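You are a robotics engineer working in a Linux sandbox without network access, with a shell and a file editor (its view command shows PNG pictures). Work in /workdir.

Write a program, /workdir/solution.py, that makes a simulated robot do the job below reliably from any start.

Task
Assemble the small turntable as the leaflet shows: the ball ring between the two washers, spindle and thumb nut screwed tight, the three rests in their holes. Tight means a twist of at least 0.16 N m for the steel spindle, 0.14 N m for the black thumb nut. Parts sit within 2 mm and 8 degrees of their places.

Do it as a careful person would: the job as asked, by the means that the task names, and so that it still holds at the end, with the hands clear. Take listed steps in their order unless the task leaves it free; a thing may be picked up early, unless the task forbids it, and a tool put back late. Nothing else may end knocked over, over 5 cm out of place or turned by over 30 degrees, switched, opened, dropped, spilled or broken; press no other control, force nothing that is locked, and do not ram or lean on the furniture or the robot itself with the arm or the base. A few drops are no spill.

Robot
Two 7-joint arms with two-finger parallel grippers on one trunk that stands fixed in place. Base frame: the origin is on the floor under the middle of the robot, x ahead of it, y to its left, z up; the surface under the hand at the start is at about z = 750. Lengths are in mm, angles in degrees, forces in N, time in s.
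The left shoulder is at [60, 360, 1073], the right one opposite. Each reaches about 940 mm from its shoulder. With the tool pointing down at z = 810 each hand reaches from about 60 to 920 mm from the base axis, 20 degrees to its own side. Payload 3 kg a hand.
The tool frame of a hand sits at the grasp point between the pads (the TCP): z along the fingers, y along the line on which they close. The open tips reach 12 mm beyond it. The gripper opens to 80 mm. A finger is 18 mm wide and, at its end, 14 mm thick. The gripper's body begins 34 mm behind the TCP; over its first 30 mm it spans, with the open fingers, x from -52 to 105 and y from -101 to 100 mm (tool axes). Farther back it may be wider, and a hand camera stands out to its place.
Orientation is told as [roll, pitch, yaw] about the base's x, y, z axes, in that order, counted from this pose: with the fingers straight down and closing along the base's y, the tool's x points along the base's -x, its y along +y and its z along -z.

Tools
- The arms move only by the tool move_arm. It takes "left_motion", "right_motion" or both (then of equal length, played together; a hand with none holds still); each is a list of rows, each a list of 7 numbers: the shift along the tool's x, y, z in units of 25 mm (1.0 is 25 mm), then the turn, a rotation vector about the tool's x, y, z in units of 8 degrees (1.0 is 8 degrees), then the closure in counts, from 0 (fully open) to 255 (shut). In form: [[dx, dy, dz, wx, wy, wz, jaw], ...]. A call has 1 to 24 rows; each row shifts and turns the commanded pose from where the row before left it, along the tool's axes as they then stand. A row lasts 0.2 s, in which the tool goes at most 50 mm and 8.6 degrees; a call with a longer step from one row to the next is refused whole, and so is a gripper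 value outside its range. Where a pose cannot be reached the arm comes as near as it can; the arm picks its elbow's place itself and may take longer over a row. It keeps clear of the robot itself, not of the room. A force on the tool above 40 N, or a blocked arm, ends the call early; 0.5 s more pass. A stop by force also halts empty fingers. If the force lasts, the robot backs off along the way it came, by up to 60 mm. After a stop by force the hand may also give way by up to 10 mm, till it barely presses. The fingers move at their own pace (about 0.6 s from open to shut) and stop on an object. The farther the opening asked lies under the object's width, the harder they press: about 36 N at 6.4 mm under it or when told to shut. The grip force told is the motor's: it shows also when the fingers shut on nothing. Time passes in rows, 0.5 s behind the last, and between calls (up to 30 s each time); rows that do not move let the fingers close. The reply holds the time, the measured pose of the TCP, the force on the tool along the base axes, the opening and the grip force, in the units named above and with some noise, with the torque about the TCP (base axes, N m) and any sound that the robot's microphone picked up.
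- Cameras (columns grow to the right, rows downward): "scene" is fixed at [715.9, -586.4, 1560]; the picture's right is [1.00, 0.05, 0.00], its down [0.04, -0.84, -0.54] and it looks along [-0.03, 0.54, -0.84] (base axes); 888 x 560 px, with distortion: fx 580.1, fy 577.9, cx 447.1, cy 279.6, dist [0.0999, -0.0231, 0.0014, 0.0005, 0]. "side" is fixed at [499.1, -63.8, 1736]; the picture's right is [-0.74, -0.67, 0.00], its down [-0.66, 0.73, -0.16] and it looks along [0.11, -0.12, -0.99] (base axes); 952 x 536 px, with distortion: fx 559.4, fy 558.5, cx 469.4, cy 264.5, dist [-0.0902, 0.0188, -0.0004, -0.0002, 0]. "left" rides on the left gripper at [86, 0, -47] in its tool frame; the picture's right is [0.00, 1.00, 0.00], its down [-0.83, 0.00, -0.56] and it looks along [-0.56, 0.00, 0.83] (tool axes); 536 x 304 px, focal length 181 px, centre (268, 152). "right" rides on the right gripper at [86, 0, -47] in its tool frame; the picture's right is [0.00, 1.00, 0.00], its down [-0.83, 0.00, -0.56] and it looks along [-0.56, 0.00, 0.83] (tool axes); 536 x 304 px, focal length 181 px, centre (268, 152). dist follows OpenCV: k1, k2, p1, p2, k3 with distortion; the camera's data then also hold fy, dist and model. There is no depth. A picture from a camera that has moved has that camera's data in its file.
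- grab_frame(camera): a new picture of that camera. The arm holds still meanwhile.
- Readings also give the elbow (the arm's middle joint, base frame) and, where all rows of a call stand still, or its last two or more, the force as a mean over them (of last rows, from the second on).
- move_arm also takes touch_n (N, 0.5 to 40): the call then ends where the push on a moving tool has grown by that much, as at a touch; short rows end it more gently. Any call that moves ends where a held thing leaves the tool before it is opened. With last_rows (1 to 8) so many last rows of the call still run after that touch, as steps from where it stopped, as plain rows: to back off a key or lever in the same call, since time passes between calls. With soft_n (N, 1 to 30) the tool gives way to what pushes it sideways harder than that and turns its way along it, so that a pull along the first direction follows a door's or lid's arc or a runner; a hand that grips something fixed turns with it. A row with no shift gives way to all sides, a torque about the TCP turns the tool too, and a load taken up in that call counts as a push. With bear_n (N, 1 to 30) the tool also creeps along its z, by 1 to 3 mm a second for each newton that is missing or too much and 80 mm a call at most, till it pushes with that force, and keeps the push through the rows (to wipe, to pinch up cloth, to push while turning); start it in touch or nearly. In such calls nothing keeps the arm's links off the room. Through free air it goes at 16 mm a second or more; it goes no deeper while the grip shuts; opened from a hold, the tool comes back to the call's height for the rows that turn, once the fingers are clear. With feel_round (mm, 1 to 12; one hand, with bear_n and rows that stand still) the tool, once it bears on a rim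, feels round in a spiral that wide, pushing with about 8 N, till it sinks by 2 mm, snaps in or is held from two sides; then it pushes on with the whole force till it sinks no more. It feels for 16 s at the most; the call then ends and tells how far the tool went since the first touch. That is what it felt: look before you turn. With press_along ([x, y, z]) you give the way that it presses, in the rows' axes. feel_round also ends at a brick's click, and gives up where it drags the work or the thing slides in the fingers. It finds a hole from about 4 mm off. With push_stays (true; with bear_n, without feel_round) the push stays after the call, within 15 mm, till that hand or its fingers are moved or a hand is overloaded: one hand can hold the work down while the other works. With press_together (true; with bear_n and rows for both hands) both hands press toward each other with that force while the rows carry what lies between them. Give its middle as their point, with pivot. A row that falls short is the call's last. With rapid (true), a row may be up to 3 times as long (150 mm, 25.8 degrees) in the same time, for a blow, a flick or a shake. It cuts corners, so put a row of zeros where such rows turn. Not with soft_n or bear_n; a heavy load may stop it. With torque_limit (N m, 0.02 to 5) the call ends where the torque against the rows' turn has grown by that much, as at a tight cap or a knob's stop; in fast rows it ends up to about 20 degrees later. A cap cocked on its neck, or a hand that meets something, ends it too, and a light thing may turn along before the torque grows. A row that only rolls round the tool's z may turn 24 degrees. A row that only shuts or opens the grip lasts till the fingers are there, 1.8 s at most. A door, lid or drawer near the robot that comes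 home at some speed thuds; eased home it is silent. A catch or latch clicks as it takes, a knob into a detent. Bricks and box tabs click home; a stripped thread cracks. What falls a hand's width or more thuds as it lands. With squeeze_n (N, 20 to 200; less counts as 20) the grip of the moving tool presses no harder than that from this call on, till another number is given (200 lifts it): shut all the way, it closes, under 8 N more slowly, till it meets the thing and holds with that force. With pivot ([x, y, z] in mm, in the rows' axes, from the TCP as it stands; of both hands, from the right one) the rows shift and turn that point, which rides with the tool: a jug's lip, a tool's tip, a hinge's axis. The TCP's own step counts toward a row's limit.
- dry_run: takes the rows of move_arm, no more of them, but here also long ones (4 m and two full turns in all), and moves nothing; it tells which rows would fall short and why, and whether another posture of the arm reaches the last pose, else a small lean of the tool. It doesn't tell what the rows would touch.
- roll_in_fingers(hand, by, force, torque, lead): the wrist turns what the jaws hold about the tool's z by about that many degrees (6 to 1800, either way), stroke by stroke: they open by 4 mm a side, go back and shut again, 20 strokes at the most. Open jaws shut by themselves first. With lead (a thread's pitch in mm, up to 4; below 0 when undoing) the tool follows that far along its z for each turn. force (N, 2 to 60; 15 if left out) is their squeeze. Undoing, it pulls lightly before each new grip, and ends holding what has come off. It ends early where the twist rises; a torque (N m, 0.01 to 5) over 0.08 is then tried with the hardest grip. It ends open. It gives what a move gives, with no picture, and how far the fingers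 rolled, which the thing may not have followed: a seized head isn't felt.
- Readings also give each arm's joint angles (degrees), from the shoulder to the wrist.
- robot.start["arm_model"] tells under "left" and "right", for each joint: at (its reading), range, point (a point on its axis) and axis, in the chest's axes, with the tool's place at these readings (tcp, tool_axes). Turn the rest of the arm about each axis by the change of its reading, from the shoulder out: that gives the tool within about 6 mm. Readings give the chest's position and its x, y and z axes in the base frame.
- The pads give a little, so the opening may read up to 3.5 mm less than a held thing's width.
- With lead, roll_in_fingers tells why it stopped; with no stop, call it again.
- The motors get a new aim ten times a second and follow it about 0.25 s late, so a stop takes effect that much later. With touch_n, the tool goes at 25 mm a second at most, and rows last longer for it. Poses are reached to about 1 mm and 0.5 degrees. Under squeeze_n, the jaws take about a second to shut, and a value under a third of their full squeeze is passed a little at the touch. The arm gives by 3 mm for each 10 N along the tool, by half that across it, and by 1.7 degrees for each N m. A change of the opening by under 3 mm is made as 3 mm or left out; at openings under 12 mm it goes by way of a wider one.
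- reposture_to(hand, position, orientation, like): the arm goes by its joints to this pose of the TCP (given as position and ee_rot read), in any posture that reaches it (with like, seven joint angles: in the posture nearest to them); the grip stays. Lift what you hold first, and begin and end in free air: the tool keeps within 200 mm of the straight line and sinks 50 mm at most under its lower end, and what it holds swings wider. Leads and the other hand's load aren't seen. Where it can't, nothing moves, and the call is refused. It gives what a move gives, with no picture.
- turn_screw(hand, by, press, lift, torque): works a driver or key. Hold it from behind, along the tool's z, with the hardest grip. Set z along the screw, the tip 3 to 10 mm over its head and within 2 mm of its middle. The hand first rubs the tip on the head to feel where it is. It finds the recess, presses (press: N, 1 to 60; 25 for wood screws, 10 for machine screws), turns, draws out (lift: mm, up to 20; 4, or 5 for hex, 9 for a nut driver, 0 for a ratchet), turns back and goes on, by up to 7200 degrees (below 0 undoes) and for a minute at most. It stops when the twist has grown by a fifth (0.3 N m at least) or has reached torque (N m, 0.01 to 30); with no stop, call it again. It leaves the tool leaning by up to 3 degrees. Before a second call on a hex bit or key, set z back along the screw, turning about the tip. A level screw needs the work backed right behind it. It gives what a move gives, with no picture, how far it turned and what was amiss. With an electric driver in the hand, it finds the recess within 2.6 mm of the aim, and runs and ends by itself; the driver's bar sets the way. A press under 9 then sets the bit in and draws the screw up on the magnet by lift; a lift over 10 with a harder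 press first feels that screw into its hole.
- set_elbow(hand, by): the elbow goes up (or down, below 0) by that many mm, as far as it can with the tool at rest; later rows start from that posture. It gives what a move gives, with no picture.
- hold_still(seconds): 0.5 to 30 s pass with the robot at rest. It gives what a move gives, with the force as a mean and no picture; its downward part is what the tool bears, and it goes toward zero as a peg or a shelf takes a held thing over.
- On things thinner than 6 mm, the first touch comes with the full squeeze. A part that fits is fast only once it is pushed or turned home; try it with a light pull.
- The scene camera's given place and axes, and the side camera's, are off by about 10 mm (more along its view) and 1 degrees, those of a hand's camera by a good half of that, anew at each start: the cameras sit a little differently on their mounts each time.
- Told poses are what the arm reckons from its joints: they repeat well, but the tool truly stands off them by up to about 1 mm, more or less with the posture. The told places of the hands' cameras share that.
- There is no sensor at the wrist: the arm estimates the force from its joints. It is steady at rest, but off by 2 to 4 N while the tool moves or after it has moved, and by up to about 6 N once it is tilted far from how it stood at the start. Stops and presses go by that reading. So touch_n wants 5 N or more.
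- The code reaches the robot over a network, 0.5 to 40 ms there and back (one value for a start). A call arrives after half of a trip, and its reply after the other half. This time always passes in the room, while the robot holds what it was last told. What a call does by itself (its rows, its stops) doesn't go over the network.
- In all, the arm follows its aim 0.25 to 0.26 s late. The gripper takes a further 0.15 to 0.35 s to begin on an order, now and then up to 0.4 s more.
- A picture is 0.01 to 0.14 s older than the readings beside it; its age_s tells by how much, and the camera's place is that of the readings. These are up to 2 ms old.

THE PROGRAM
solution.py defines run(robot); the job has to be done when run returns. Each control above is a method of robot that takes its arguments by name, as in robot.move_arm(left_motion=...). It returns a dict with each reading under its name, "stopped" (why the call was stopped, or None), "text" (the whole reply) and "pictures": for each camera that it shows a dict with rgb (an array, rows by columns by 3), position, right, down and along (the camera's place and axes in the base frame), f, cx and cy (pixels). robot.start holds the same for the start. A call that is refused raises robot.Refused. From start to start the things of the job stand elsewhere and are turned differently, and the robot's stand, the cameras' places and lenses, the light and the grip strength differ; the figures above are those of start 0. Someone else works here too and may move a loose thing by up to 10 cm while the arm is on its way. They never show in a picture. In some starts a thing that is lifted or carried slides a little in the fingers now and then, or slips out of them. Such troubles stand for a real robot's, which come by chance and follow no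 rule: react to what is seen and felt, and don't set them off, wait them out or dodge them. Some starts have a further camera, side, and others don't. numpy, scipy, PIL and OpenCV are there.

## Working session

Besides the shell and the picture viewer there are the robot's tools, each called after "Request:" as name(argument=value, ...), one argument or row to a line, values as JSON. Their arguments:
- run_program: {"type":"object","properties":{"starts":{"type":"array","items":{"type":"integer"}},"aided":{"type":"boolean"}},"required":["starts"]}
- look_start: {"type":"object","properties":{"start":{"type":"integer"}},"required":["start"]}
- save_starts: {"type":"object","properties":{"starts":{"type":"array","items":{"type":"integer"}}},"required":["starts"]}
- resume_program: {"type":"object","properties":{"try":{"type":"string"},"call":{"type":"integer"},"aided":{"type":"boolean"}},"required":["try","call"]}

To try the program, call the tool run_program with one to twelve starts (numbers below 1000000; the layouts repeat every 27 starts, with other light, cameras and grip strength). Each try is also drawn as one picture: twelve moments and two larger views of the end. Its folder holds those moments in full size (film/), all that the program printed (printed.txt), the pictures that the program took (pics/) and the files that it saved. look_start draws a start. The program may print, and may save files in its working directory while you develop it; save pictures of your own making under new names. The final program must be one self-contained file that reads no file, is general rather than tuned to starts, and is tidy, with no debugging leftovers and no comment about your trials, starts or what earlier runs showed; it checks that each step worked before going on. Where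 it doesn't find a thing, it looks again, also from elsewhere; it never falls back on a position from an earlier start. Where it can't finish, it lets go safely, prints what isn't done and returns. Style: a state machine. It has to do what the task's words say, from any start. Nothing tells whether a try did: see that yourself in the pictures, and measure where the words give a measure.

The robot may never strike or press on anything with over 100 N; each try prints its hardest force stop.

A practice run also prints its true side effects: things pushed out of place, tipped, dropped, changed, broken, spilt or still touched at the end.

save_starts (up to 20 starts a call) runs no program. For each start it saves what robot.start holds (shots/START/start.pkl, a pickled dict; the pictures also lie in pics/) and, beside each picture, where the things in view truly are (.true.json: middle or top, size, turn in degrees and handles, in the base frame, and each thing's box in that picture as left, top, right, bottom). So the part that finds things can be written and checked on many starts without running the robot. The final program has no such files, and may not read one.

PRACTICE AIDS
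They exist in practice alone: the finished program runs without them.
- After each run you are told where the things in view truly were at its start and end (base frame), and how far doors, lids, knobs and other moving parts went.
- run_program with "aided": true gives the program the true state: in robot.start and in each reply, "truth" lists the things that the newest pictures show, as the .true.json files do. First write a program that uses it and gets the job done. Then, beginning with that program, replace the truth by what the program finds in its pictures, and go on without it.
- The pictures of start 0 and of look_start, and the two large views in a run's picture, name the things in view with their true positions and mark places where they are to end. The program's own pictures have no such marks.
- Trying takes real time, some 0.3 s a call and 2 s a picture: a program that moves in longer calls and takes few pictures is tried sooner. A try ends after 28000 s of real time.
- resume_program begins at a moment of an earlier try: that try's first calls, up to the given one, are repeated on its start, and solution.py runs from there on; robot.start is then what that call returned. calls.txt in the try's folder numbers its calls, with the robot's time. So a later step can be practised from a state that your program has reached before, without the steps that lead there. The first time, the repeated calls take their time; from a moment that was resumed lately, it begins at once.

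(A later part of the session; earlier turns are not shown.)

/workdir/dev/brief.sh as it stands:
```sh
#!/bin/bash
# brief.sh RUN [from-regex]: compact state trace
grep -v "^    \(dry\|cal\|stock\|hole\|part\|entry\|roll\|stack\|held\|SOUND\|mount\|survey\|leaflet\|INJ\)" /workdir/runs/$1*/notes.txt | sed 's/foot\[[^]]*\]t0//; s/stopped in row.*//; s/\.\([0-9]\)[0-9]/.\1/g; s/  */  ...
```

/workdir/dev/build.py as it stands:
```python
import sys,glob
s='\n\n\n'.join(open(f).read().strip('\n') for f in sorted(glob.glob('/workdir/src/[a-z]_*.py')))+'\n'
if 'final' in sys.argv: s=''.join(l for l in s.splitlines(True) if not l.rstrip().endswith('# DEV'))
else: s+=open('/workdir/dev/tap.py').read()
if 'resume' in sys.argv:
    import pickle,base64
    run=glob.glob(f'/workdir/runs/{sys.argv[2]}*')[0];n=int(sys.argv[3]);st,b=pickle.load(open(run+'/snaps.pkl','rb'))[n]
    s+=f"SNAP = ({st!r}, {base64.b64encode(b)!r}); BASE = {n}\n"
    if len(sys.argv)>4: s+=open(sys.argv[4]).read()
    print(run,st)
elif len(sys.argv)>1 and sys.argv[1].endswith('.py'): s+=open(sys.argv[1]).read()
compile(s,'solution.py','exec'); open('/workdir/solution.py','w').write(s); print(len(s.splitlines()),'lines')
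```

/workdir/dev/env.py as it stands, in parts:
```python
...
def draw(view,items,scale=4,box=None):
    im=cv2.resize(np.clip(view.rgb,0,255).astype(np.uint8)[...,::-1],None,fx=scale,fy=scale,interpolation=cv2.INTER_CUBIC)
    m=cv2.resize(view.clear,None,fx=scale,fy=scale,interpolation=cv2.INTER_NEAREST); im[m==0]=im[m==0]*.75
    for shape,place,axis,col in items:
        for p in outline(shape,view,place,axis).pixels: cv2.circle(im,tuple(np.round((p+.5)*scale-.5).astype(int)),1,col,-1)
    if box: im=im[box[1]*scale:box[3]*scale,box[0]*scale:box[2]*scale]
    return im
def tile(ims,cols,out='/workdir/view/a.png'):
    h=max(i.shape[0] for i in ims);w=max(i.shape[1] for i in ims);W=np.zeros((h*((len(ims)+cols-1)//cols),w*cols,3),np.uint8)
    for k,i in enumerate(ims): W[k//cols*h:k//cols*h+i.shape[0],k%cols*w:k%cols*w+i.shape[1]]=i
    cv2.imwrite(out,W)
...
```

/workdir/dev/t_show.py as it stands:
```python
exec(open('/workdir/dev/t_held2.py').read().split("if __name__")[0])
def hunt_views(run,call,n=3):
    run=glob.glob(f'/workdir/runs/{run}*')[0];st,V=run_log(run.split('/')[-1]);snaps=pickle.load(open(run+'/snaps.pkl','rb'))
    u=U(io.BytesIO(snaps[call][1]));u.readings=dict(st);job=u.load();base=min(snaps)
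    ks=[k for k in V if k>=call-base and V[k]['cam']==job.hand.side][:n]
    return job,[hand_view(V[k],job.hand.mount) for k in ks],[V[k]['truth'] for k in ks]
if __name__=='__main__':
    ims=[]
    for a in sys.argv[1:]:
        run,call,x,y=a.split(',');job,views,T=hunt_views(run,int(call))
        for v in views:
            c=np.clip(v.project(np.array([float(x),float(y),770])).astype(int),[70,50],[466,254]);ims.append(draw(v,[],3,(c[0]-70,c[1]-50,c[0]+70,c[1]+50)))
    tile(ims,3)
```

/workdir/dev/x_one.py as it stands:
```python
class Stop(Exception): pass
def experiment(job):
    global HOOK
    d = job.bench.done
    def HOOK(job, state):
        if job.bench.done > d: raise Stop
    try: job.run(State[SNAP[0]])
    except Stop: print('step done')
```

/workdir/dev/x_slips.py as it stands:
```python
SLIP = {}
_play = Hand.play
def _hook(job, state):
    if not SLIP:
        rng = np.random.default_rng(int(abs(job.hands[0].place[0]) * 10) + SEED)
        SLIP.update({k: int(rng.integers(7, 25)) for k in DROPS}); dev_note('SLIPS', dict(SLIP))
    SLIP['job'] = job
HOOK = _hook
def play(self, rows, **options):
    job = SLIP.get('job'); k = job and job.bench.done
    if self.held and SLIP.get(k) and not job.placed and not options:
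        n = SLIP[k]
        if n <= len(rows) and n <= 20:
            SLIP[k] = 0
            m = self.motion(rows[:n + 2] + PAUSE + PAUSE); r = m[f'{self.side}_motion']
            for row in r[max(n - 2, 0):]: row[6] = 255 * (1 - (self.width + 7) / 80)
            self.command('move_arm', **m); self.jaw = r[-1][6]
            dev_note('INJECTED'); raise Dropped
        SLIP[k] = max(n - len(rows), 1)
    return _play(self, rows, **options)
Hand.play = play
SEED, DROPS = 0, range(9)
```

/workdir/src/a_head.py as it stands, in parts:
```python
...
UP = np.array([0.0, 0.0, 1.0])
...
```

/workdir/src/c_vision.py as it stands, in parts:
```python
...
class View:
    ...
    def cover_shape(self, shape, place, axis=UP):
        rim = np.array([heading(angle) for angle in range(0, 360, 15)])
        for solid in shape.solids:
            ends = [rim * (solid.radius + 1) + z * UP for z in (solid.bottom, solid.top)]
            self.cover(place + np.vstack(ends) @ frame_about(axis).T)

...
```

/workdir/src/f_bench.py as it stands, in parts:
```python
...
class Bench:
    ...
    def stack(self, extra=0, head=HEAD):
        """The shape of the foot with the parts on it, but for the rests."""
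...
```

```bash
cd /workdir && W=110 dev/brief.sh 047 | head -50; python dev/build.py resume 042_start2002 53 dev/x_one.py
```

```text
#27 t59 0 spindle HUNT 
 hunt (([ 763.6 -100.2 792.0] 106.5 0.5) ([ 786.3 -145.3 743.6] 29.0 0.2) ([ 765.4 -160.8 777.4] 106.5 0.2) ([
 hunt (([ 763.5 -100.0 792.0] 106.5 0.4) ([ 763.6 -100.1 792.0] 106.5 0.4) ([ 776.5 -163.8 748.6 ] 29.0 0.2) (
 truth spindle[778, -129, 782]t107
 found [ 777.8 -129.3 782.3] [ 0.4 -0.8 -0.2]
 hunt (([ 749.5 -136.0 773.8] 90.0 0.8) ([ 749.2 -136.1 773.8] 90.0 0.7) ([ 769.1 -173.2 773.9] 90.0 0.6) ([ 7
 neighbour rest [ 749.5 -136.0 773.8] 0.8
#40 t110 0 spindle PLAN spindle[778, -129, 782]t107
 plan 252.0 ([ 769.8 -112.9 808.7] 26.0 0) (right (12 28.0 15) None)
#41 t146 0 spindle APPROACH 
 stray 0.6
#45 t158 0 spindle GRASP spindle[778, -129, 782]t107
 grasp [-0.1 0.1 -0.0] 11.6 43.4
#49 t164 0 spindle ALIGN 
 goal inf None None
#49 t164 0 spindle SET_DOWN 
#54 t176 0 spindle HUNT 
 hunt (([697.2 90.4 775.1] 106.5 0.5) ([696.2 91.3 774.9] 106.5 0.4) ([693.1 95.0 741.2 ] 29.0 0.1) ([758.1 -4
 truth spindle[674, 68, 766]t107
 found [674.1 67.3 765.5] [-0.6 -0.6 -0.2]
#61 t187 0 spindle PLAN spindle[674, 68, 766]t107
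 plan 69.1 ([669.4 62.6 772.5] 45.0 22) (right (20 36.0 41) None)
#71 t224 0 spindle APPROACH 
 stray 0.6
#76 t240 0 spindle GRASP spindle[674, 68, 766]t107
 grasp [-0.1 0.8 0.4] 19.1 42.9
#80 t246 0 spindle ALIGN 
 goal 34.4 ([530.1 35.9 821.8] 120.0 -84.7) None
#87 t256 0 spindle SEAT spindle[499, 89, 852]t1
 seat True [-0.6 0.8 0.5] (1.6 1.5 2.7) 
#92 t263 0 spindle SCREW 
#111 t455 0 spindle INSPECT spindle[533, 29, 809]t0
 inspect [-0.4 -0.3 0.6] 0.1 0.9
#114 t458 1 washer PLAN washer[659, -72, 776]t0 washer[729, -61, 778]t8
/workdir/runs/042_start2002 ALIGN
2054 lines
```

Request:
resume_program(
  try="042_start2002",
  call=53,
  aided=true,
)

```text
start 2002: the program ran to its end; ended at 330 s after 38 calls; force stops 0; side effects: none; picture: runs/048_start2002/film.png
truly, at the start (base frame, mm): iron turntable foot middle [720.0, -81.0, 767.0], turned -49.0 degrees; steel washer middle [756.0, -281.0, 776.0], turned -38.0 degrees; brass ball ring middle [840.0, -174.0, 777.0], turned -38.0 degrees; steel washer middle [798.0, -227.0, 776.0], turned -38.0 degrees; turntable head middle [576.0, 94.0, 761.0], turned 130.0 degrees; red pot rest middle [862.0, -265.0, 777.0], turned -38.0 degrees; red pot rest middle [834.0, -301.0, 777.0], turned -38.0 degrees; red pot rest middle [806.0, -338.0, 777.0], turned -38.0 degrees; steel spindle middle [904.0, -212.0, 791.0], turned 142.0 degrees; black thumb nut middle [520.0, -55.0, 755.0], turned -36.0 degrees
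truly, at the end (base frame, mm): iron turntable foot middle [718.0, -80.0, 767.0], turned -51.0 degrees; steel washer middle [756.0, -281.0, 776.0], turned -38.0 degrees; brass ball ring middle [844.0, -186.0, 776.0], turned -53.0 degrees; steel washer middle [798.0, -227.0, 776.0], turned -38.0 degrees; turntable head middle [576.0, 94.0, 761.0], turned 130.0 degrees; red pot rest middle [862.0, -265.0, 777.0], turned -38.0 degrees; red pot rest middle [834.0, -301.0, 777.0], turned -38.0 degrees; red pot rest middle [806.0, -337.0, 777.0], turned -38.0 degrees; steel spindle middle [718.0, -80.0, 809.0], turned 90.0 degrees; black thumb nut middle [520.0, -55.0, 755.0], turned -36.0 degrees; parts holder middle [828.0, -251.0, 763.0], turned -38.0 degrees; small turntable leaflet middle [952.0, 55.0, 883.0], turned -41.0 degrees; door middle [546.0, 899.0, 999.0], turned to 0.0 degrees (shut 0.0, open 100.0)
truly, parts that move: door turns from 0 (shut) to 100 (open) degrees: 0 at the start, 0 to 0 on the way, 0 at the end
The spindle is tight: the twist rose to 0.28 N m.
step done
```

```bash
cd /workdir && W=110 dev/brief.sh 048 | head -40
```

```text
#53 t121 0 spindle ALIGN 
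 goal 36.8 ([715.9 -74.2 822.5] 120.0 -84.7) None
#62 t135 0 spindle SEAT spindle[685, -21, 852]t0
 seat True [0.7 0.0 0.0] (-0.3 -2.1 1.5) 
#70 t146 0 spindle SCREW 
#88 t327 0 spindle INSPECT spindle[718, -80, 809]t0
 inspect [-0.5 -0.2 0.5] 0.3 0.8
#91 t330 1 washer PLAN washer[756, -281, 776]t0 washer[798, -227, 776]t0
```

```bash
cd /workdir && sed -i 's/^SEED, DROPS = 0/SEED, DROPS = 1/' dev/x_slips.py && python dev/build.py dev/x_slips.py
```

```text
2067 lines
```

Request:
run_program(
  starts=[3001,3002,3003,3004,3005,3006,3007,3008,3009,3010],
  aided=true,
)

```text
start 3001: the program ran to its end; ended at 3215 s after 671 calls; force stops 0; side effects: none; picture: runs/049_start3001/film.png
truly, at the start (base frame, mm): iron turntable foot middle [720.0, -81.0, 767.0], turned -49.0 degrees; steel washer middle [756.0, -281.0, 776.0], turned -38.0 degrees; brass ball ring middle [840.0, -174.0, 777.0], turned -38.0 degrees; steel washer middle [798.0, -227.0, 776.0], turned -38.0 degrees; turntable head middle [576.0, 94.0, 761.0], turned 130.0 degrees; red pot rest middle [862.0, -265.0, 777.0], turned -38.0 degrees; red pot rest middle [834.0, -301.0, 777.0], turned -38.0 degrees; red pot rest middle [806.0, -338.0, 777.0], turned -38.0 degrees; steel spindle middle [904.0, -212.0, 791.0], turned 142.0 degrees; black thumb nut middle [520.0, -55.0, 755.0], turned -36.0 degrees; parts holder middle [828.0, -251.0, 763.0], turned -38.0 degrees
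truly, at the end (base frame, mm): iron turntable foot middle [720.0, -81.0, 767.0], turned -49.0 degrees; steel washer middle [756.0, -281.0, 776.0], turned -38.0 degrees; brass ball ring middle [837.0, -168.0, 778.0], turned 97.0 degrees; steel washer middle [798.0, -227.0, 776.0], turned -38.0 degrees; turntable head middle [576.0, 94.0, 761.0], turned 130.0 degrees; red pot rest middle [862.0, -265.0, 777.0], turned -38.0 degrees; red pot rest middle [834.0, -301.0, 777.0], turned -38.0 degrees; red pot rest middle [806.0, -338.0, 777.0], turned -38.0 degrees; steel spindle middle [855.0, -90.0, 766.0], turned 172.0 degrees; black thumb nut middle [520.0, -55.0, 755.0], turned -36.0 degrees; door middle [546.0, 899.0, 999.0], turned to 0.0 degrees (shut 0.0, open 100.0)
truly, parts that move: door turns from 0 (shut) to 100 (open) degrees: 0 at the start, 0 to 0 on the way, 0 at the end
The spindle has slipped out of the fingers.
Not finished: PLAN was tried 10 times. Still to fit: spindle, washer, ring, washer, head, nut, rest, rest, rest.

start 3002: the program ran to its end; ended at 1843 s after 709 calls; force stops 0; side effects: none; picture: runs/049_start3002/film.png
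truly, at the start (base frame, mm): iron turntable foot middle [567.0, -22.0, 767.0], turned 138.0 degrees; steel washer middle [681.0, -111.0, 776.0], turned -61.0 degrees; brass ball ring middle [801.0, -46.0, 777.0], turned -61.0 degrees; steel washer middle [741.0, -78.0, 776.0], turned -61.0 degrees; turntable head middle [515.0, 215.0, 761.0], turned 117.0 degrees; red pot rest middle [785.0, -138.0, 777.0], turned -61.0 degrees; red pot rest middle [745.0, -160.0, 777.0], turned -61.0 degrees; red pot rest middle [705.0, -183.0, 777.0], turned -61.0 degrees; steel spindle middle [845.0, -106.0, 791.0], turned 119.0 degrees; black thumb nut middle [407.0, 91.0, 755.0], turned 115.0 degrees; parts holder middle [759.0, -112.0, 763.0], turned -61.0 degrees; small turntable leaflet middle [803.0, 306.0, 883.0], turned -37.0 degrees
truly, at the end (base frame, mm): iron turntable foot middle [551.0, 34.0, 767.0], turned 137.0 degrees; steel washer middle [551.0, 34.0, 808.0], turned -33.0 degrees; brass ball ring middle [551.0, 34.0, 803.0], turned -44.0 degrees; steel washer middle [550.0, 34.0, 798.0], turned 111.0 degrees; turntable head middle [551.0, 34.0, 821.0], turned 90.0 degrees; red pot rest middle [576.0, -9.0, 830.0], turned -98.0 degrees; red pot rest middle [576.0, 77.0, 830.0], turned -45.0 degrees; red pot rest middle [501.0, 34.0, 830.0], turned 153.0 degrees; steel spindle middle [551.0, 34.0, 809.0], turned -117.0 degrees; black thumb nut middle [551.0, 34.0, 840.0], turned 100.0 degrees
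The spindle has slipped out of the fingers.
The spindle is tight: the twist rose to 0.28 N m.
The washer has slipped out of the fingers.
The ring has slipped out of the fingers.
The washer has slipped out of the fingers.
The washer has slipped out of the fingers.
The head has slipped out of the fingers.
The nut has slipped out of the fingers.
The nut is tight: the twist rose to 0.26 N m.
The rest has slipped out of the fingers.
The rest has slipped out of the fingers.
The rest has slipped out of the fingers.
The rest has slipped out of the fingers.
The turntable is assembled.

start 3003: the program ran to its end; ended at 413 s after 203 calls; force stops 0; side effects: none; picture: runs/049_start3003/film.png
truly, at the start (base frame, mm): iron turntable foot middle [567.0, -35.0, 767.0], turned -48.0 degrees; steel washer middle [724.0, -140.0, 776.0], turned -21.0 degrees; brass ball ring middle [772.0, -12.0, 777.0], turned -21.0 degrees; steel washer middle [748.0, -76.0, 776.0], turned -21.0 degrees; turntable head middle [534.0, 232.0, 761.0], turned 180.0 degrees; red pot rest middle [821.0, -93.0, 777.0], turned -21.0 degrees; red pot rest middle [805.0, -136.0, 777.0], turned -21.0 degrees; red pot rest middle [788.0, -179.0, 777.0], turned -21.0 degrees; steel spindle middle [845.0, -29.0, 791.0], turned 159.0 degrees; black thumb nut middle [455.0, 25.0, 755.0], turned 132.0 degrees; parts holder middle [784.0, -89.0, 763.0], turned -21.0 degrees
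truly, at the end (base frame, mm): iron turntable foot middle [567.0, -35.0, 767.0], turned -48.0 degrees; steel washer middle [724.0, -140.0, 776.0], turned -21.0 degrees; brass ball ring middle [761.0, -20.0, 776.0], turned -23.0 degrees; steel washer middle [750.0, -77.0, 776.0], turned -20.0 degrees; turntable head middle [534.0, 232.0, 761.0], turned 180.0 degrees; red pot rest middle [821.0, -93.0, 777.0], turned -21.0 degrees; red pot rest middle [805.0, -136.0, 777.0], turned -21.0 degrees; red pot rest middle [788.0, -179.0, 777.0], turned -21.0 degrees; steel spindle middle [652.0, 108.0, 782.0], turned -105.0 degrees; black thumb nut middle [455.0, 25.0, 755.0], turned 132.0 degrees
The spindle has slipped out of the fingers.
Not finished: ALIGN was tried 10 times. Still to fit: spindle, washer, ring, washer, head, nut, rest, rest, rest.

start 3004: the program ran to its end; ended at 1318 s after 515 calls; force stops 0; side effects: none; picture: runs/049_start3004/film.png
truly, at the start (base frame, mm): iron turntable foot middle [701.0, -11.0, 767.0], turned 32.0 degrees; steel washer middle [752.0, -240.0, 776.0], turned -23.0 degrees; brass ball ring middle [806.0, -115.0, 777.0], turned -23.0 degrees; steel washer middle [779.0, -178.0, 776.0], turned -23.0 degrees; turntable head middle [561.0, -129.0, 761.0], turned -52.0 degrees; red pot rest middle [851.0, -197.0, 777.0], turned -23.0 degrees; red pot rest middle [833.0, -240.0, 777.0], turned -23.0 degrees; red pot rest middle [815.0, -282.0, 777.0], turned -23.0 degrees; steel spindle middle [878.0, -135.0, 791.0], turned 157.0 degrees; black thumb nut middle [460.0, -28.0, 755.0], turned -55.0 degrees; small turntable leaflet middle [788.0, 193.0, 883.0], turned -49.0 degrees
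truly, at the end (base frame, mm): iron turntable foot middle [699.0, -10.0, 767.0], turned 31.0 degrees; steel washer middle [699.0, -10.0, 808.0], turned -10.0 degrees; brass ball ring middle [699.0, -10.0, 803.0], turned -17.0 degrees; steel washer middle [698.0, -10.0, 798.0], turned -23.0 degrees; turntable head middle [699.0, -10.0, 821.0], turned -55.0 degrees; red pot rest middle [739.0, 19.0, 830.0], turned -111.0 degrees; red pot rest middle [703.0, -60.0, 830.0], turned 18.0 degrees; red pot rest middle [654.0, 11.0, 830.0], turned -148.0 degrees; steel spindle middle [699.0, -10.0, 809.0], turned -89.0 degrees; black thumb nut middle [699.0, -10.0, 840.0], turned -73.0 degrees; door middle [511.0, 935.0, 999.0], turned to 0.0 degrees (shut 0.0, open 100.0)
truly, parts that move: door turns from 0 (shut) to 100 (open) degrees: 0 at the start, 0 to 0 on the way, 0 at the end; door lever turns from 0 (shut) to 40 (open) degrees: -0 at the start, -0 to -0 on the way, -0 at the end
The spindle has slipped out of the fingers.
The spindle is tight: the twist rose to 0.28 N m.
The washer has slipped out of the fingers.
The ring has slipped out of the fingers.
The washer has slipped out of the fingers.
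The head has slipped out of the fingers.
The nut has slipped out of the fingers.
The nut is tight: the twist rose to 0.26 N m.
The rest has slipped out of the fingers.
The rest has slipped out of the fingers.
The rest has slipped out of the fingers.
The turntable is assembled.

start 3005: the program ran to its end; ended at 1417 s after 469 calls; force stops 1, the hardest at 40 N; side effects: none; picture: runs/049_start3005/film.png
truly, at the start (base frame, mm): iron turntable foot middle [687.0, 108.0, 767.0], turned 60.0 degrees; steel washer middle [687.0, -72.0, 776.0], turned -44.0 degrees; brass ball ring middle [782.0, 25.0, 777.0], turned -44.0 degrees; steel washer middle [734.0, -23.0, 776.0], turned -44.0 degrees; turntable head middle [517.0, 221.0, 761.0], turned -34.0 degrees; red pot rest middle [794.0, -68.0, 777.0], turned -44.0 degrees; red pot rest middle [762.0, -101.0, 777.0], turned -44.0 degrees; red pot rest middle [730.0, -134.0, 777.0], turned -44.0 degrees; steel spindle middle [842.0, -20.0, 791.0], turned 136.0 degrees; black thumb nut middle [498.0, 4.0, 755.0], turned 165.0 degrees; small turntable leaflet middle [862.0, 213.0, 883.0], turned -43.0 degrees; parts holder middle [762.0, -50.0, 763.0], turned -44.0 degrees
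truly, at the end (base frame, mm): iron turntable foot middle [686.0, 108.0, 767.0], turned 58.0 degrees; steel washer middle [686.0, 108.0, 798.0], turned -2.0 degrees; brass ball ring middle [760.0, 59.0, 763.0], turned 152.0 degrees; steel washer middle [735.0, -23.0, 776.0], turned -45.0 degrees; turntable head middle [517.0, 221.0, 761.0], turned -34.0 degrees; red pot rest middle [795.0, -68.0, 777.0], turned -45.0 degrees; red pot rest middle [762.0, -101.0, 777.0], turned -45.0 degrees; red pot rest middle [730.0, -134.0, 777.0], turned -46.0 degrees; steel spindle middle [686.0, 108.0, 809.0], turned -67.0 degrees; black thumb nut middle [498.0, 4.0, 755.0], turned 165.0 degrees
The spindle has slipped out of the fingers.
The spindle is tight: the twist rose to 0.28 N m.
The washer has slipped out of the fingers.
The ring has slipped out of the fingers.
Not finished: PLAN was tried 10 times. Still to fit: ring, washer, head, nut, rest, rest, rest.

start 3006: the program ran to its end; ended at 2147 s after 768 calls; force stops 0; side effects: none; picture: runs/049_start3006/film.png
truly, at the start (base frame, mm): iron turntable foot middle [677.0, 127.0, 767.0], turned -144.0 degrees; steel washer middle [666.0, -106.0, 776.0], turned -47.0 degrees; brass ball ring middle [765.0, -13.0, 777.0], turned -47.0 degrees; steel washer middle [716.0, -60.0, 776.0], turned -47.0 degrees; turntable head middle [482.0, 202.0, 761.0], turned -138.0 degrees; red pot rest middle [773.0, -107.0, 777.0], turned -47.0 degrees; red pot rest middle [740.0, -138.0, 777.0], turned -47.0 degrees; red pot rest middle [706.0, -170.0, 777.0], turned -47.0 degrees; steel spindle middle [823.0, -61.0, 791.0], turned 133.0 degrees; black thumb nut middle [586.0, -30.0, 755.0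], turned -82.0 degrees; small turntable leaflet middle [818.0, 321.0, 883.0], turned -56.0 degrees; parts holder middle [742.0, -87.0, 763.0], turned -47.0 degrees
truly, at the end (base frame, mm): iron turntable foot middle [676.0, 127.0, 767.0], turned -146.0 degrees; steel washer middle [676.0, 127.0, 798.0], turned -28.0 degrees; brass ball ring middle [676.0, 127.0, 803.0], turned -104.0 degrees; steel washer middle [676.0, 127.0, 808.0], turned 23.0 degrees; turntable head middle [676.0, 127.0, 821.0], turned -125.0 degrees; red pot rest middle [716.0, 98.0, 830.0], turned 79.0 degrees; red pot rest middle [630.0, 106.0, 830.0], turned -15.0 degrees; red pot rest middle [831.0, 100.0, 758.0], turned -171.0 degrees; steel spindle middle [676.0, 127.0, 809.0], turned -112.0 degrees; black thumb nut middle [676.0, 127.0, 840.0], turned 27.0 degrees
The spindle has slipped out of the fingers.
The spindle is tight: the twist rose to 0.28 N m.
The washer has slipped out of the fingers.
The ring has slipped out of the fingers.
The washer has slipped out of the fingers.
The head has slipped out of the fingers.
The nut has slipped out of the fingers.
The nut is tight: the twist rose to 0.26 N m.
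The rest has slipped out of the fingers.
The rest has slipped out of the fingers.
Not finished: PLAN was tried 10 times. Still to fit: rest.

start 3007: the program ran to its end; ended at 4921 s after 784 calls; force stops 0; side effects: none; picture: runs/049_start3007/film.png
truly, at the start (base frame, mm): iron turntable foot middle [642.0, 36.0, 767.0], turned -44.0 degrees; steel washer middle [644.0, -202.0, 776.0], turned -35.0 degrees; brass ball ring middle [722.0, -91.0, 777.0], turned -35.0 degrees; steel washer middle [683.0, -146.0, 776.0], turned -35.0 degrees; turntable head middle [434.0, 124.0, 761.0], turned -52.0 degrees; red pot rest middle [749.0, -181.0, 777.0], turned -35.0 degrees; red pot rest middle [723.0, -218.0, 777.0], turned -35.0 degrees; red pot rest middle [696.0, -256.0, 777.0], turned -35.0 degrees; steel spindle middle [789.0, -125.0, 791.0], turned 145.0 degrees; black thumb nut middle [571.0, -111.0, 755.0], turned -28.0 degrees; small turntable leaflet middle [912.0, 154.0, 883.0], turned -30.0 degrees; parts holder middle [714.0, -168.0, 763.0], turned -35.0 degrees
truly, at the end (base frame, mm): iron turntable foot middle [673.0, 89.0, 767.0], turned -44.0 degrees; steel washer middle [673.0, 89.0, 798.0], turned -14.0 degrees; brass ball ring middle [673.0, 89.0, 803.0], turned -164.0 degrees; steel washer middle [673.0, 89.0, 808.0], turned -44.0 degrees; turntable head middle [673.0, 89.0, 821.0], turned -75.0 degrees; red pot rest middle [749.0, -181.0, 777.0], turned -35.0 degrees; red pot rest middle [723.0, -219.0, 777.0], turned -35.0 degrees; red pot rest middle [696.0, -256.0, 777.0], turned -35.0 degrees; steel spindle middle [673.0, 89.0, 809.0], turned -100.0 degrees; black thumb nut middle [672.0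, 89.0, 840.0], turned 73.0 degrees
The spindle has slipped out of the fingers.
The spindle is tight: the twist rose to 0.28 N m.
The washer has slipped out of the fingers.
The ring has slipped out of the fingers.
The washer has slipped out of the fingers.
The head has slipped out of the fingers.
The nut has slipped out of the fingers.
Not finished: SCREW was tried 10 times. Still to fit: nut, rest, rest, rest.

start 3008: the program ran to its end; ended at 342 s after 162 calls; force stops 0; side effects: none; picture: runs/049_start3008/film.png
truly, at the start (base frame, mm): iron turntable foot middle [588.0, 113.0, 767.0], turned 127.0 degrees; steel washer middle [665.0, -146.0, 776.0], turned -13.0 degrees; brass ball ring middle [695.0, -14.0, 777.0], turned -13.0 degrees; steel washer middle [680.0, -80.0, 776.0], turned -13.0 degrees; turntable head middle [500.0, 293.0, 761.0], turned 119.0 degrees; red pot rest middle [754.0, -87.0, 777.0], turned -13.0 degrees; red pot rest middle [744.0, -131.0, 777.0], turned -13.0 degrees; red pot rest middle [734.0, -176.0, 777.0], turned -13.0 degrees; steel spindle middle [769.0, -20.0, 791.0], turned 167.0 degrees; black thumb nut middle [466.0, 38.0, 755.0], turned -24.0 degrees; parts holder middle [717.0, -88.0, 763.0], turned -13.0 degrees; small turntable leaflet middle [876.0, 151.0, 883.0], turned -48.0 degrees
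truly, at the end (base frame, mm): iron turntable foot middle [588.0, 113.0, 767.0], turned 127.0 degrees; steel washer middle [665.0, -146.0, 776.0], turned -13.0 degrees; brass ball ring middle [695.0, -14.0, 777.0], turned -13.0 degrees; steel washer middle [680.0, -80.0, 776.0], turned -13.0 degrees; turntable head middle [500.0, 293.0, 761.0], turned 119.0 degrees; red pot rest middle [754.0, -87.0, 777.0], turned -13.0 degrees; red pot rest middle [744.0, -132.0, 777.0], turned -13.0 degrees; red pot rest middle [734.0, -177.0, 777.0], turned -13.0 degrees; steel spindle middle [570.0, -45.0, 782.0], turned 40.0 degrees; black thumb nut middle [466.0, 38.0, 755.0], turned -24.0 degrees
The spindle has slipped out of the fingers.
Not finished: ALIGN was tried 10 times. Still to fit: spindle, washer, ring, washer, head, nut, rest, rest, rest.

start 3009: the program ran to its end; ended at 1960 s after 757 calls; force stops 0; side effects: none; picture: runs/049_start3009/film.png
truly, at the start (base frame, mm): iron turntable foot middle [692.0, 64.0, 767.0], turned -135.0 degrees; steel washer middle [668.0, -167.0, 776.0], turned -48.0 degrees; brass ball ring middle [768.0, -76.0, 777.0], turned -48.0 degrees; steel washer middle [718.0, -121.0, 776.0], turned -48.0 degrees; turntable head middle [420.0, 102.0, 761.0], turned -15.0 degrees; red pot rest middle [775.0, -169.0, 777.0], turned -48.0 degrees; red pot rest middle [741.0, -200.0, 777.0], turned -48.0 degrees; red pot rest middle [707.0, -231.0, 777.0], turned -48.0 degrees; steel spindle middle [825.0, -124.0, 791.0], turned 132.0 degrees; black thumb nut middle [533.0, -57.0, 755.0], turned 1.0 degrees; small turntable leaflet middle [799.0, 286.0, 883.0], turned -45.0 degrees; parts holder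 middle [743.0, -149.0, 763.0], turned -48.0 degrees
truly, at the end (base frame, mm): iron turntable foot middle [692.0, 64.0, 767.0], turned -136.0 degrees; steel washer middle [691.0, 64.0, 808.0], turned -90.0 degrees; brass ball ring middle [692.0, 64.0, 803.0], turned -166.0 degrees; steel washer middle [692.0, 64.0, 798.0], turned -30.0 degrees; turntable head middle [692.0, 64.0, 821.0], turned 65.0 degrees; red pot rest middle [733.0, 92.0, 830.0], turned -28.0 degrees; red pot rest middle [695.0, 14.0, 830.0], turned -122.0 degrees; red pot rest middle [646.0, 85.0, 830.0], turned 73.0 degrees; steel spindle middle [692.0, 64.0, 809.0], turned -121.0 degrees; black thumb nut middle [692.0, 64.0, 840.0], turned 72.0 degrees
The spindle has slipped out of the fingers.
The spindle is tight: the twist rose to 0.28 N m.
The washer has slipped out of the fingers.
The ring has slipped out of the fingers.
The washer has slipped out of the fingers.
The head has slipped out of the fingers.
The nut has slipped out of the fingers.
The nut is tight: the twist rose to 0.26 N m.
The rest has slipped out of the fingers.
The rest has slipped out of the fingers.
The rest has slipped out of the fingers.
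The turntable is assembled.

start 3010: the program ran to its end; ended at 1402 s after 615 calls; force stops 0; side effects: none; picture: runs/049_start3010/film.png
truly, at the start (base frame, mm): iron turntable foot middle [654.0, 28.0, 767.0], turned -64.0 degrees; steel washer middle [684.0, -204.0, 776.0], turned -26.0 degrees; brass ball ring middle [745.0, -82.0, 777.0], turned -26.0 degrees; steel washer middle [715.0, -143.0, 776.0], turned -26.0 degrees; turntable head middle [508.0, 159.0, 761.0], turned 29.0 degrees; red pot rest middle [785.0, -167.0, 777.0], turned -26.0 degrees; red pot rest middle [765.0, -208.0, 777.0], turned -26.0 degrees; red pot rest middle [744.0, -249.0, 777.0], turned -26.0 degrees; steel spindle middle [816.0, -106.0, 791.0], turned 154.0 degrees; black thumb nut middle [577.0, -110.0, 755.0], turned -163.0 degrees; parts holder middle [749.0, -160.0, 763.0], turned -26.0 degrees
truly, at the end (base frame, mm): iron turntable foot middle [654.0, 27.0, 767.0], turned -65.0 degrees; steel washer middle [653.0, 27.0, 798.0], turned -10.0 degrees; brass ball ring middle [654.0, 28.0, 803.0], turned -18.0 degrees; steel washer middle [654.0, 27.0, 808.0], turned -18.0 degrees; turntable head middle [654.0, 27.0, 821.0], turned 28.0 degrees; red pot rest middle [704.0, 26.0, 830.0], turned -9.0 degrees; red pot rest middle [630.0, 71.0, 830.0], turned 42.0 degrees; red pot rest middle [627.0, -15.0, 830.0], turned 109.0 degrees; steel spindle middle [654.0, 27.0, 809.0], turned -95.0 degrees; black thumb nut middle [654.0, 27.0, 840.0], turned -157.0 degrees
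The spindle has slipped out of the fingers.
The spindle is tight: the twist rose to 0.28 N m.
The washer has slipped out of the fingers.
The ring has slipped out of the fingers.
The washer has slipped out of the fingers.
The head has slipped out of the fingers.
The nut has slipped out of the fingers.
The nut is tight: the twist rose to 0.26 N m.
The rest has slipped out of the fingers.
The rest has slipped out of the fingers.
The rest has slipped out of the fingers.
The turntable is assembled.
```

```bash
cd /workdir; W=130 dev/brief.sh 049_start3003 | grep -v "^ hunt\|^ truth" | sed -n 12,62p; echo; W=130 dev/brief.sh 049_start3008 | grep -v "^ hunt\|^ truth" | sed -n 12,45p
```

```text
#28 t58 0 spindle RECOVER 
 DROPPED [692.5 -32.2 916.4] None
#29 t59 0 spindle HUNT 
 found [650.9 -47.1 765.8] [ 0.1 -0.9 -0.2]
#35 t70 0 spindle PLAN spindle[651, -47, 766]t107
 plan 114.2 ([651.9 -53.7 774.8] 112.9 15) (right (20 36.0 41) None)
#39 t105 0 spindle APPROACH 
 stray 0.6
#43 t117 0 spindle GRASP spindle[651, -47, 766]t107
 early touch [ 0.7 -0.2 18.7]
#45 t120 0 spindle HUNT 
 found [652.6 -46.7 765.7] [ 0.1 -0.9 -0.2]
#53 t135 0 spindle PLAN spindle[652, -47, 766]t106
 plan 144.1 ([653.4 -53.4 774.8 ] 112.0 15) (right (20 36.0 41) None)
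#58 t169 0 spindle APPROACH 
 stray 0.6
#62 t182 0 spindle GRASP spindle[652, -47, 766]t106
 early touch [ 0.7 0.1 17.5 ]
#65 t185 0 spindle PLAN spindle[652, -47, 766]t106
 plan 179.0 ([653.4 -53.4 774.8 ] -247.9 15) (left (20 36.0 41) None)
#72 t198 0 spindle CALIBRATE 
#81 t216 0 spindle PLAN spindle[652, -47, 766]t106
 plan 169.0 ([653.4 -53.4 774.8 ] -247.9 15) (left (20 36.0 41) None)
#86 t226 0 spindle APPROACH 
 stray 0.6
#91 t244 0 spindle GRASP spindle[652, -47, 766]t106
 grasp [2.0 1.1 0.8 ] 19.2 24.8
#98 t254 0 spindle ALIGN 
 goal 52.3 ([562.1 -44.7 821.2] -120.0 -92.0) None
#104 t265 0 spindle SURVEY 
#113 t280 0 spindle ALIGN 
 goal 52.5 ([573.0 -25.5 821.2] 60.0 -92.0) None
#117 t287 0 spindle ALIGN 
 goal 82.6 ([572.6 -26.3 821.2] 60.0 -92.0) None
#125 t292 0 spindle SURVEY 
#135 t307 0 spindle ALIGN 
 goal 52.8 ([557.2 -38.6 821.2] -150.0 -92.0) None
#140 t317 0 spindle ALIGN 
 goal 82.3 ([561.3 -42.8 821.2] -120.0 -92.0) None
#145 t322 0 spindle SURVEY 
#156 t341 0 spindle ALIGN 
 goal 82.8 ([556.6 -38.9 821.2] -150.0 -92.0) None
#161 t350 0 spindle ALIGN 
 goal 172.3 ([561.3 -42.7 821.2] -120.0 -92.0) None
#166 t356 0 spindle SURVEY 
#175 t370 0 spindle ALIGN 
 goal 172.5 ([572.9 -25.7 821.2] 60.0 -92.0) None
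#179 t377 0 spindle ALIGN 
 goal 322.5 ([572.6 -26.3 821.2] 60.0 -92.0) None
#186 t382 0 spindle SURVEY 
#194 t395 0 spindle GIVE_UP spindle[496, 369, 1058]t92

#24 t58 0 spindle RECOVER 
 DROPPED [589.1 113.5 915.4] None
#25 t59 0 spindle INSPECT spindle[693, 59, 766]t107
 inspect [-0.3 0.1 11.8] 0.3 0.2
#27 t60 0 spindle INSPECT spindle[693, 59, 766]t107
 inspect [ 0.2 -0.0 -6.9] 4.1 0.2
#29 t63 0 spindle HUNT 
 found [694.3 59.0 766.0] [ 0.7 -0.6 -0.2]
#42 t118 0 spindle PLAN spindle[693, 59, 766]t107
 plan 101.6 ([699.3 54.5 765.0] 123.2 15) (right (20 36.0 41) None)
#47 t151 0 spindle APPROACH 
 stray 0.4
#52 t164 0 spindle GRASP spindle[693, 59, 766]t107
 grasp [ 0.7 -0.3 0.4] 19.6 21.2
#56 t171 0 spindle ALIGN 
 goal 45.7 ([587.4 113.4 825.2] 165.0 -91.9) None
#61 t180 0 spindle SURVEY 
#70 t197 0 spindle ALIGN 
 goal 75.7 ([589.5 114.3 825.2] 165.0 -91.9) None
#75 t206 0 spindle ALIGN 
 goal 165.7 ([589.6 114.3 825.2] 165.0 -91.9) None
#80 t211 0 spindle SURVEY 
#91 t230 0 spindle ALIGN 
 goal 315.7 ([589.5 114.3 825.2] 165.0 -91.9) None
#96 t240 0 spindle ALIGN 
 goal 525.7 ([589.5 114.3 825.2] 165.0 -91.9) None
#101 t244 0 spindle SURVEY 
#112 t264 0 spindle ALIGN 
 goal 795.6 ([588.8 114.5 825.2] 165.0 -91.9) None
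#117 t274 0 spindle ALIGN 
 goal 1125.6 ([588.7 114.5 825.2] 165.0 -91.9) None
#122 t278 0 spindle SURVEY 
#131 t294 0 spindle ALIGN 
 goal 1515.6 ([588.8 114.5 825.2] 165.0 -91.9) None
```

```bash
cd /workdir && grep -A7 "^#56 \|^#70 " runs/049_start3008/notes.txt | cut -c1-150; grep -A7 "^#98 " runs/049_start3003/notes.txt | cut -c1-150; cat > dev/t_al.py <<'EOF'
exec(open('/workdir/dev/t_show.py').read().split("if __name__")[0])
ims=[]
for a in sys.argv[1:]:
    run,call=a.split(',');job,views,T=hunt_views(run,int(call),1);v=views[0];h=job.hand
    items=[(job.bench.stack(),job.bench.foot,UP,(0,255,0))]
    if h.held:
        p,ax=v.tool;v.cover_shape(h.held.shape,p+ax@h.held.offset,ax@h.held.axis)
    ims.append(draw(v,items,1))
tile(ims,3)
EOF
python dev/t_al.py 049_start3008,56 049_start3003,98 049_start3003,113 048,53 047,80 044,261
```

```text
#56 t171 0 spindle ALIGN 
    dry ([587.44 113.48 825.23] 165.00 -91.95) every row is in reach
    goal 45.76 ([587.44 113.48 825.23] 165.00 -91.95) None
    held [ 0.05 -0.   -0.  ] swing 0 0.64 (1.51)
    stack [ 21.07 -30.1    0.  ] 0.00 0.06
    stack [ 18. -30.   2.] 0.00 0.06
    stack [ 10.5 -16.5  -2. ] 0.00 0.05
#61 t180 0 spindle SURVEY 
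--
#70 t197 0 spindle ALIGN 
    dry ([589.53 114.39 825.23] 165.00 -91.95) every row is in reach
    goal 75.77 ([589.53 114.39 825.23] 165.00 -91.95) None
    held [ 0.09 -0.   -0.  ] swing 0 0.70 (1.56)
    stack [ 3. -9.  0.] 0.00 0.06
    stack [30.07 18.61  2.  ] 0.00 0.06
    stack [  7.5 -19.5  -2. ] 0.00 0.05
#75 t206 0 spindle ALIGN 
#98 t254 0 spindle ALIGN 
    dry ([562.12 -44.79 821.28] -120.00 -92.05) every row is in reach
    goal 52.34 ([562.12 -44.79 821.28] -120.00 -92.05) None
    held [-0.82  0.    0.  ] swing 0 0.60 (1.71)
    stack [-0.08 -0.58  0.  ] 1.00 0.00
    stack [-1.48 -2.93  2.  ] 0.72 0.00
    stack [ 1.12  1.38 -2.  ] 1.00 0.00
#104 t265 0 spindle SURVEY Traceback (most recent call last):
  File "/workdir/dev/t_al.py", line 1, in <module>
    exec(open('/workdir/dev/t_show.py').read().split("if __name__")[0])
    ~~~~^^^^^^^^^^^^^^^^^^^^^^^^^^^^^^^^^^^^^^^^^^^^^^^^^^^^^^^^^^^^^^^
  File "<string>", line 1
    exec(open('/workdir/dev/t_held2.py').read().split("
                                                      ^
SyntaxError: unterminated string literal (detected at line 1)
```

```bash
cd /workdir && sed -i '1s/.*/exec(open("\/workdir\/dev\/t_show.py").read().split("if __name__==")[0])/' dev/t_al.py && python dev/t_al.py 049_start3008,56 049_start3003,98 049_start3003,113 048,53 047,80 044,261
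```

```text
(no output)
```

View /workdir/view/a.png

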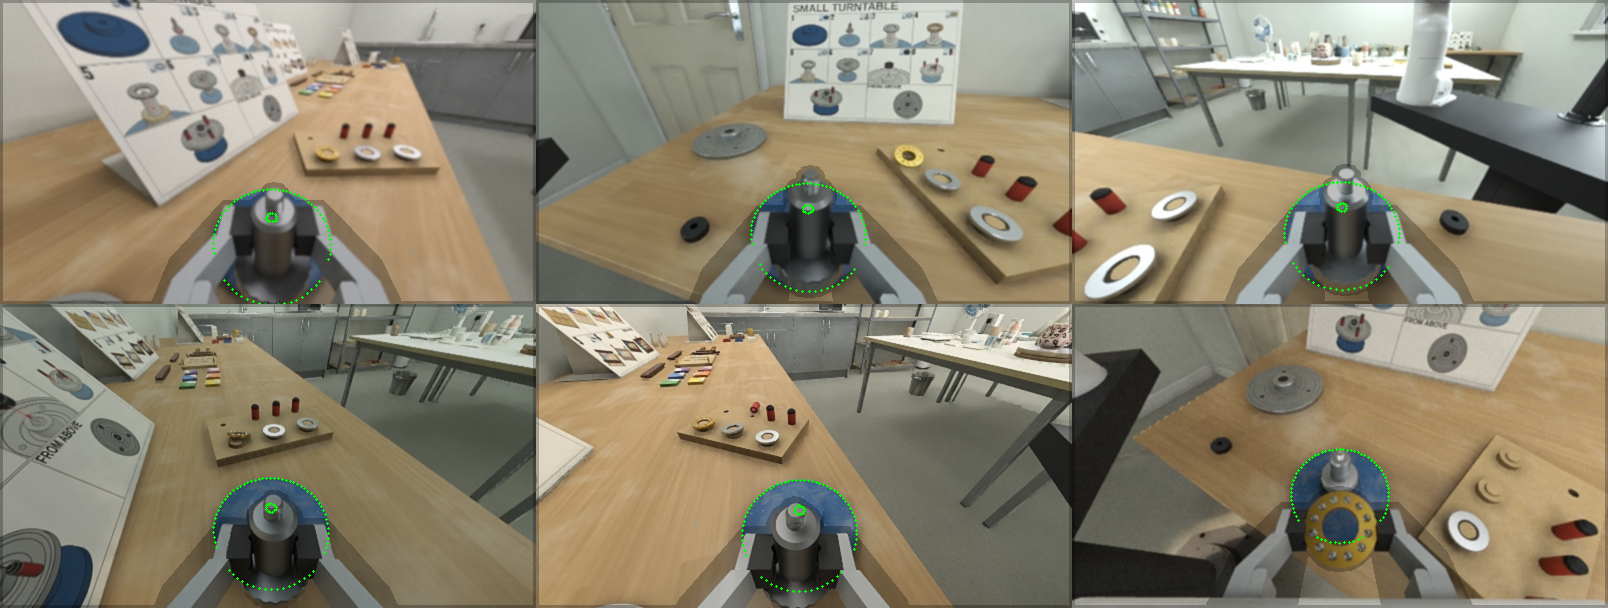

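```bash
cd /workdir && cat dev/calls.py | head -20; python dev/calls.py 049_start3003 43 46 right move_arm | cut -c1-260;  python dev/calls.py 049_start3003 62 66 right move_arm | cut -c1-260; W=130 dev/brief.sh 049_start3001 | grep -v "^ hunt\|^ truth" | sed -n 12,44p
```

```text
import sys,pickle,glob,numpy as np
run=glob.glob(f'/workdir/runs/{sys.argv[1]}*')[0];st,log=pickle.load(open(run+'/log.pkl','rb'));h=sys.argv[4] if len(sys.argv)>4 else 'right'
for i in range(int(sys.argv[2]),min(len(log),int(sys.argv[3]))):
    n,k,r=log[i]
    if n=='dry_run': continue
    if n=='grab_frame': print(i,n,k,[(t['name'].split()[-1],t['centre'],t['tilt']) for t in r.get('truth',[]) if t['name'].split()[-1] in sys.argv[5:]]);continue
    m=k.get(h+'_motion');extra=[l for l in r['text'].split('\n') if not l.startswith(('left','right','chest','clock'))]
    print(i,n,(len(m),np.round(np.sum(m,0)[:3]*25,1).tolist(),round(m[0][6])) if m else '',{a:b for a,b in k.items() if 'motion' not in a},r[h+'_position'],r[h+'_ee_rot'],'F',r[h+'_force'],'w',r[h+'_gripper_width'],r[h+'_gripper_force'],' '.join(extra)[:200])
43 move_arm (3, [6.2, 0.5, 23.8], 140) {} [651.6, -53.8, 800.2] [0.0, -14.7, 112.7] F [-0.2, 1.1, 1.4] w 35.6 0.0 
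44 move_arm (9, [6.4, -0.0, 24.5], 140) {'touch_n': 8} [652.6, -54.0, 793.6] [-0.3, -14.8, 112.7] F [2.1, 0.5, 0.4] w 35.8 0.2 stopped in row 4 (right hand): the force on the tool changed by as much as was asked; the commanded pose now lies on the row's line, 
45 move_arm (5, [-24.0, -0.1, -91.0], 140) {} [651.8, -54.6, 888.3] [0.2, -14.9, 113.0] F [-0.1, 3.6, 2.2] w 35.6 0.0 
62 move_arm (3, [5.9, -0.3, 24.1], 140) {} [653.9, -52.9, 799.8] [0.1, -15.0, 111.8] F [2.7, 1.1, 1.3] w 35.6 0.0 
63 move_arm (4, [0.3, 0.6, -0.1], 140) {} [653.0, -53.5, 799.7] [0.1, -15.0, 111.9] F [0.5, 1.7, 0.7] w 35.6 0.0 
64 move_arm (9, [6.4, -0.0, 24.0], 140) {'touch_n': 8} [654.2, -53.3, 792.3] [0.0, -15.0, 111.8] F [1.0, 2.1, 1.9] w 35.8 0.3 stopped in row 5 (right hand): the force on the tool changed by as much as was asked; the commanded pose now lies on the row's line, a
65 move_arm (5, [-24.7, 0.0, -92.2], 140) {} [652.8, -53.7, 887.8] [0.1, -15.0, 111.8] F [-0.2, 1.6, 0.2] w 35.6 0.1 
#32 t63 0 spindle RECOVER 
 DROPPED [ 784.3 -125.7 916.2] None
#33 t64 0 spindle HUNT 
 found [839.8 -98.0 766.3] [ 0.7 0.6 -0.2]
#41 t81 0 spindle PLAN spindle[840, -98, 766]t107
 plan 247.4 ([845.0 -93.8 769.3] 39.2 15) (right (20 36.0 41) None)
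#42 t114 0 spindle APPROACH 
 stray 0.5
#47 t127 0 spindle GRASP spindle[840, -98, 766]t107
 grasp [-0.5 0.0 -0.4] 19.6 35.2
#51 t134 0 spindle ALIGN 
 goal inf None None
#51 t134 0 spindle SET_DOWN 
#53 t137 0 spindle HUNT 
 found [839.4 -97.6 765.7] [ 0.7 0.5 -0.2]
#116 t466 0 spindle PLAN spindle[840, -97, 766]t106
 plan 267.5 ([ 821.9 -104.7 791.5] -52.1 15) (right (12 28.0 15) None)
#119 t502 0 spindle APPROACH 
 stray 0.5
#123 t514 0 spindle GRASP spindle[840, -97, 766]t106
 grasp [-0.4 -0.3 0.5] 11.8 34.9
#127 t520 0 spindle ALIGN 
 goal inf None None
#127 t520 0 spindle SET_DOWN 
#129 t523 0 spindle HUNT 
 found [844.8 -93.3 766.4] [ 0.7 0.5 -0.2]
#136 t535 0 spindle PLAN spindle[845, -93, 766]t107
 plan 274.7 ([824.2 -96.5 790.2] 127.5 -30) (right (12 28.0 15) None)
#140 t571 0 spindle APPROACH 
 stray 0.4
#145 t586 0 spindle GRASP spindle[845, -93, 766]t107
 grasp [0.2 0.5 0.9] 11.7 34.7
#150 t593 0 spindle ALIGN 
```

```bash
cd /workdir && grep -v "^    \(dry\|cal\|stock\|hole\|part\|entry\|stack\|held\|mount\|survey\|leaflet\|INJ\|hunt\|truth\)" runs/049_start3007/notes.txt | awk '/ 5 nut /{p=1} p' | sed 's/foot\[[^]]*\]t0//; s/  */ /g' | cut -c1-170 | head -60
```

```text
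#407 t896 5 nut PLAN nut[571, -111, 755]t0
 plan 20.34 ([ 569.63 -110.49 764. ] 30.00 0) (right (28 44.00 7) None)
#407 t896 5 nut APPROACH 
#411 t904 5 nut GRASP nut[571, -111, 755]t0
 grasp [ 0.1 -0.1 -0.2] 27.00 33.20
#415 t910 5 nut ALIGN 
 goal 7.95 ([641.15 35.08 856.1 ] 45.00 -0.20) None
#417 t915 5 nut RECOVER 
 DROPPED [634. 21.4 890.4] None
#418 t916 5 nut HUNT 
 found [607.39 -34.91 754.76] [-0. 0. 1.]
#424 t927 5 nut PLAN nut[607, -35, 755]t180
 plan inf None None
 slide [35. 60.62 0. ]
#426 t942 5 nut MOVE_HEAD 
 hub 41.50 foot[641. 36. 767.]y-44.0 head[642. 36. 822.]y-67.0 spindle[641. 36. 809.]y-100.0 nut[607. -35. 755.]y-15.0
 MOVED foot ([641. 36. 767.] -44.00) [673. 89. 767.] -44.00
 turned foot[673. 89. 767.]y-44.0 head[673. 89. 821.]y-75.0 spindle[673. 89. 809.]y-100.0 nut[607. -35. 755.]y-15.0
#437 t967 5 nut HUNT 
 found [607.24 -34.56 755.06] [0. 0. 1.]
#443 t978 5 nut PLAN nut[607, -35, 755]t180
 plan 22.18 ([607.24 -34.56 763.56] 58.45 0) (right (28 44.00 7) None)
#445 t994 5 nut APPROACH 
 stray 0.98
#449 t1004 5 nut GRASP nut[607, -35, 755]t180
 grasp [-0.14 0.36 0.34] 26.50 32.60
#453 t1011 5 nut ALIGN 
 goal 7.77 ([672.95 89.09 856.64] 45.00 0.30) None
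#456 t1015 5 nut SEAT nut[673, 89, 884]t180
 seat True [ 0.1 -0.28 -5.44] (-1.20 -2.10 0.90) stopped in row 7 (ri
#462 t1024 5 nut SCREW 
 roll [672.1 89.6 850.4] -86.10 850.00 None
 roll [672.3 88.6 853. ] -36.49 850.00 None
 roll [672. 89.3 850.1] 13.30 850.00 None
 roll [672.5 89.6 847.6] 62.57 850.00 None
 roll [673. 88.2 848.9] -67.90 850.00 None
 roll [672.6 88.5 846.8] -18.47 850.00 None
#486 t1399 5 nut INSPECT nut[673, 88, 840]t180
 inspect [ 0.09 -0.49 0.19] 0.53 0.94
#489 t1403 5 nut SCREW 
 roll [672.6 89.8 847.5] 79.59 850.00 None
 roll [672.9 89. 847.6] -50.70 850.00 None
 roll [672.9 89.7 847.3] -1.39 850.00 None
 roll [672.4 89.6 847.4] 48.28 850.00 None
 roll [672.2 89.3 847.4] -82.51 850.00 None
 roll [672.7 89.9 847.9] -33.10 850.00 None
#519 t1784 5 nut INSPECT nut[673, 90, 840]t180
 inspect [-0.39 0.2 0.5 ] 0.54 1.00
#522 t1790 5 nut SCREW 
 roll [672.6 89.8 846.7] 80.20 850.00 None
 roll [673.3 88.9 847.5] -50.60 850.00 None
 roll [671.9 89. 848.2] -1.40 850.00 None
 roll [672.5 88.9 848.3] 48.13 850.00 None
 roll [673.2 88.9 848. ] -82.40 850.00 None
 roll [672.8 89.2 848.2] -32.62 850.00 None
#550 t2173 5 nut INSPECT nut[673, 89, 840]t180
 inspect [0.07 0.1 0.46] 0.23 0.97
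#554 t2182 5 nut SCREW 
 roll [672.2 89.4 848.6] 79.50 850.00 None
 roll [672.3 89.1 847.9] -51.30 850.00 None
```

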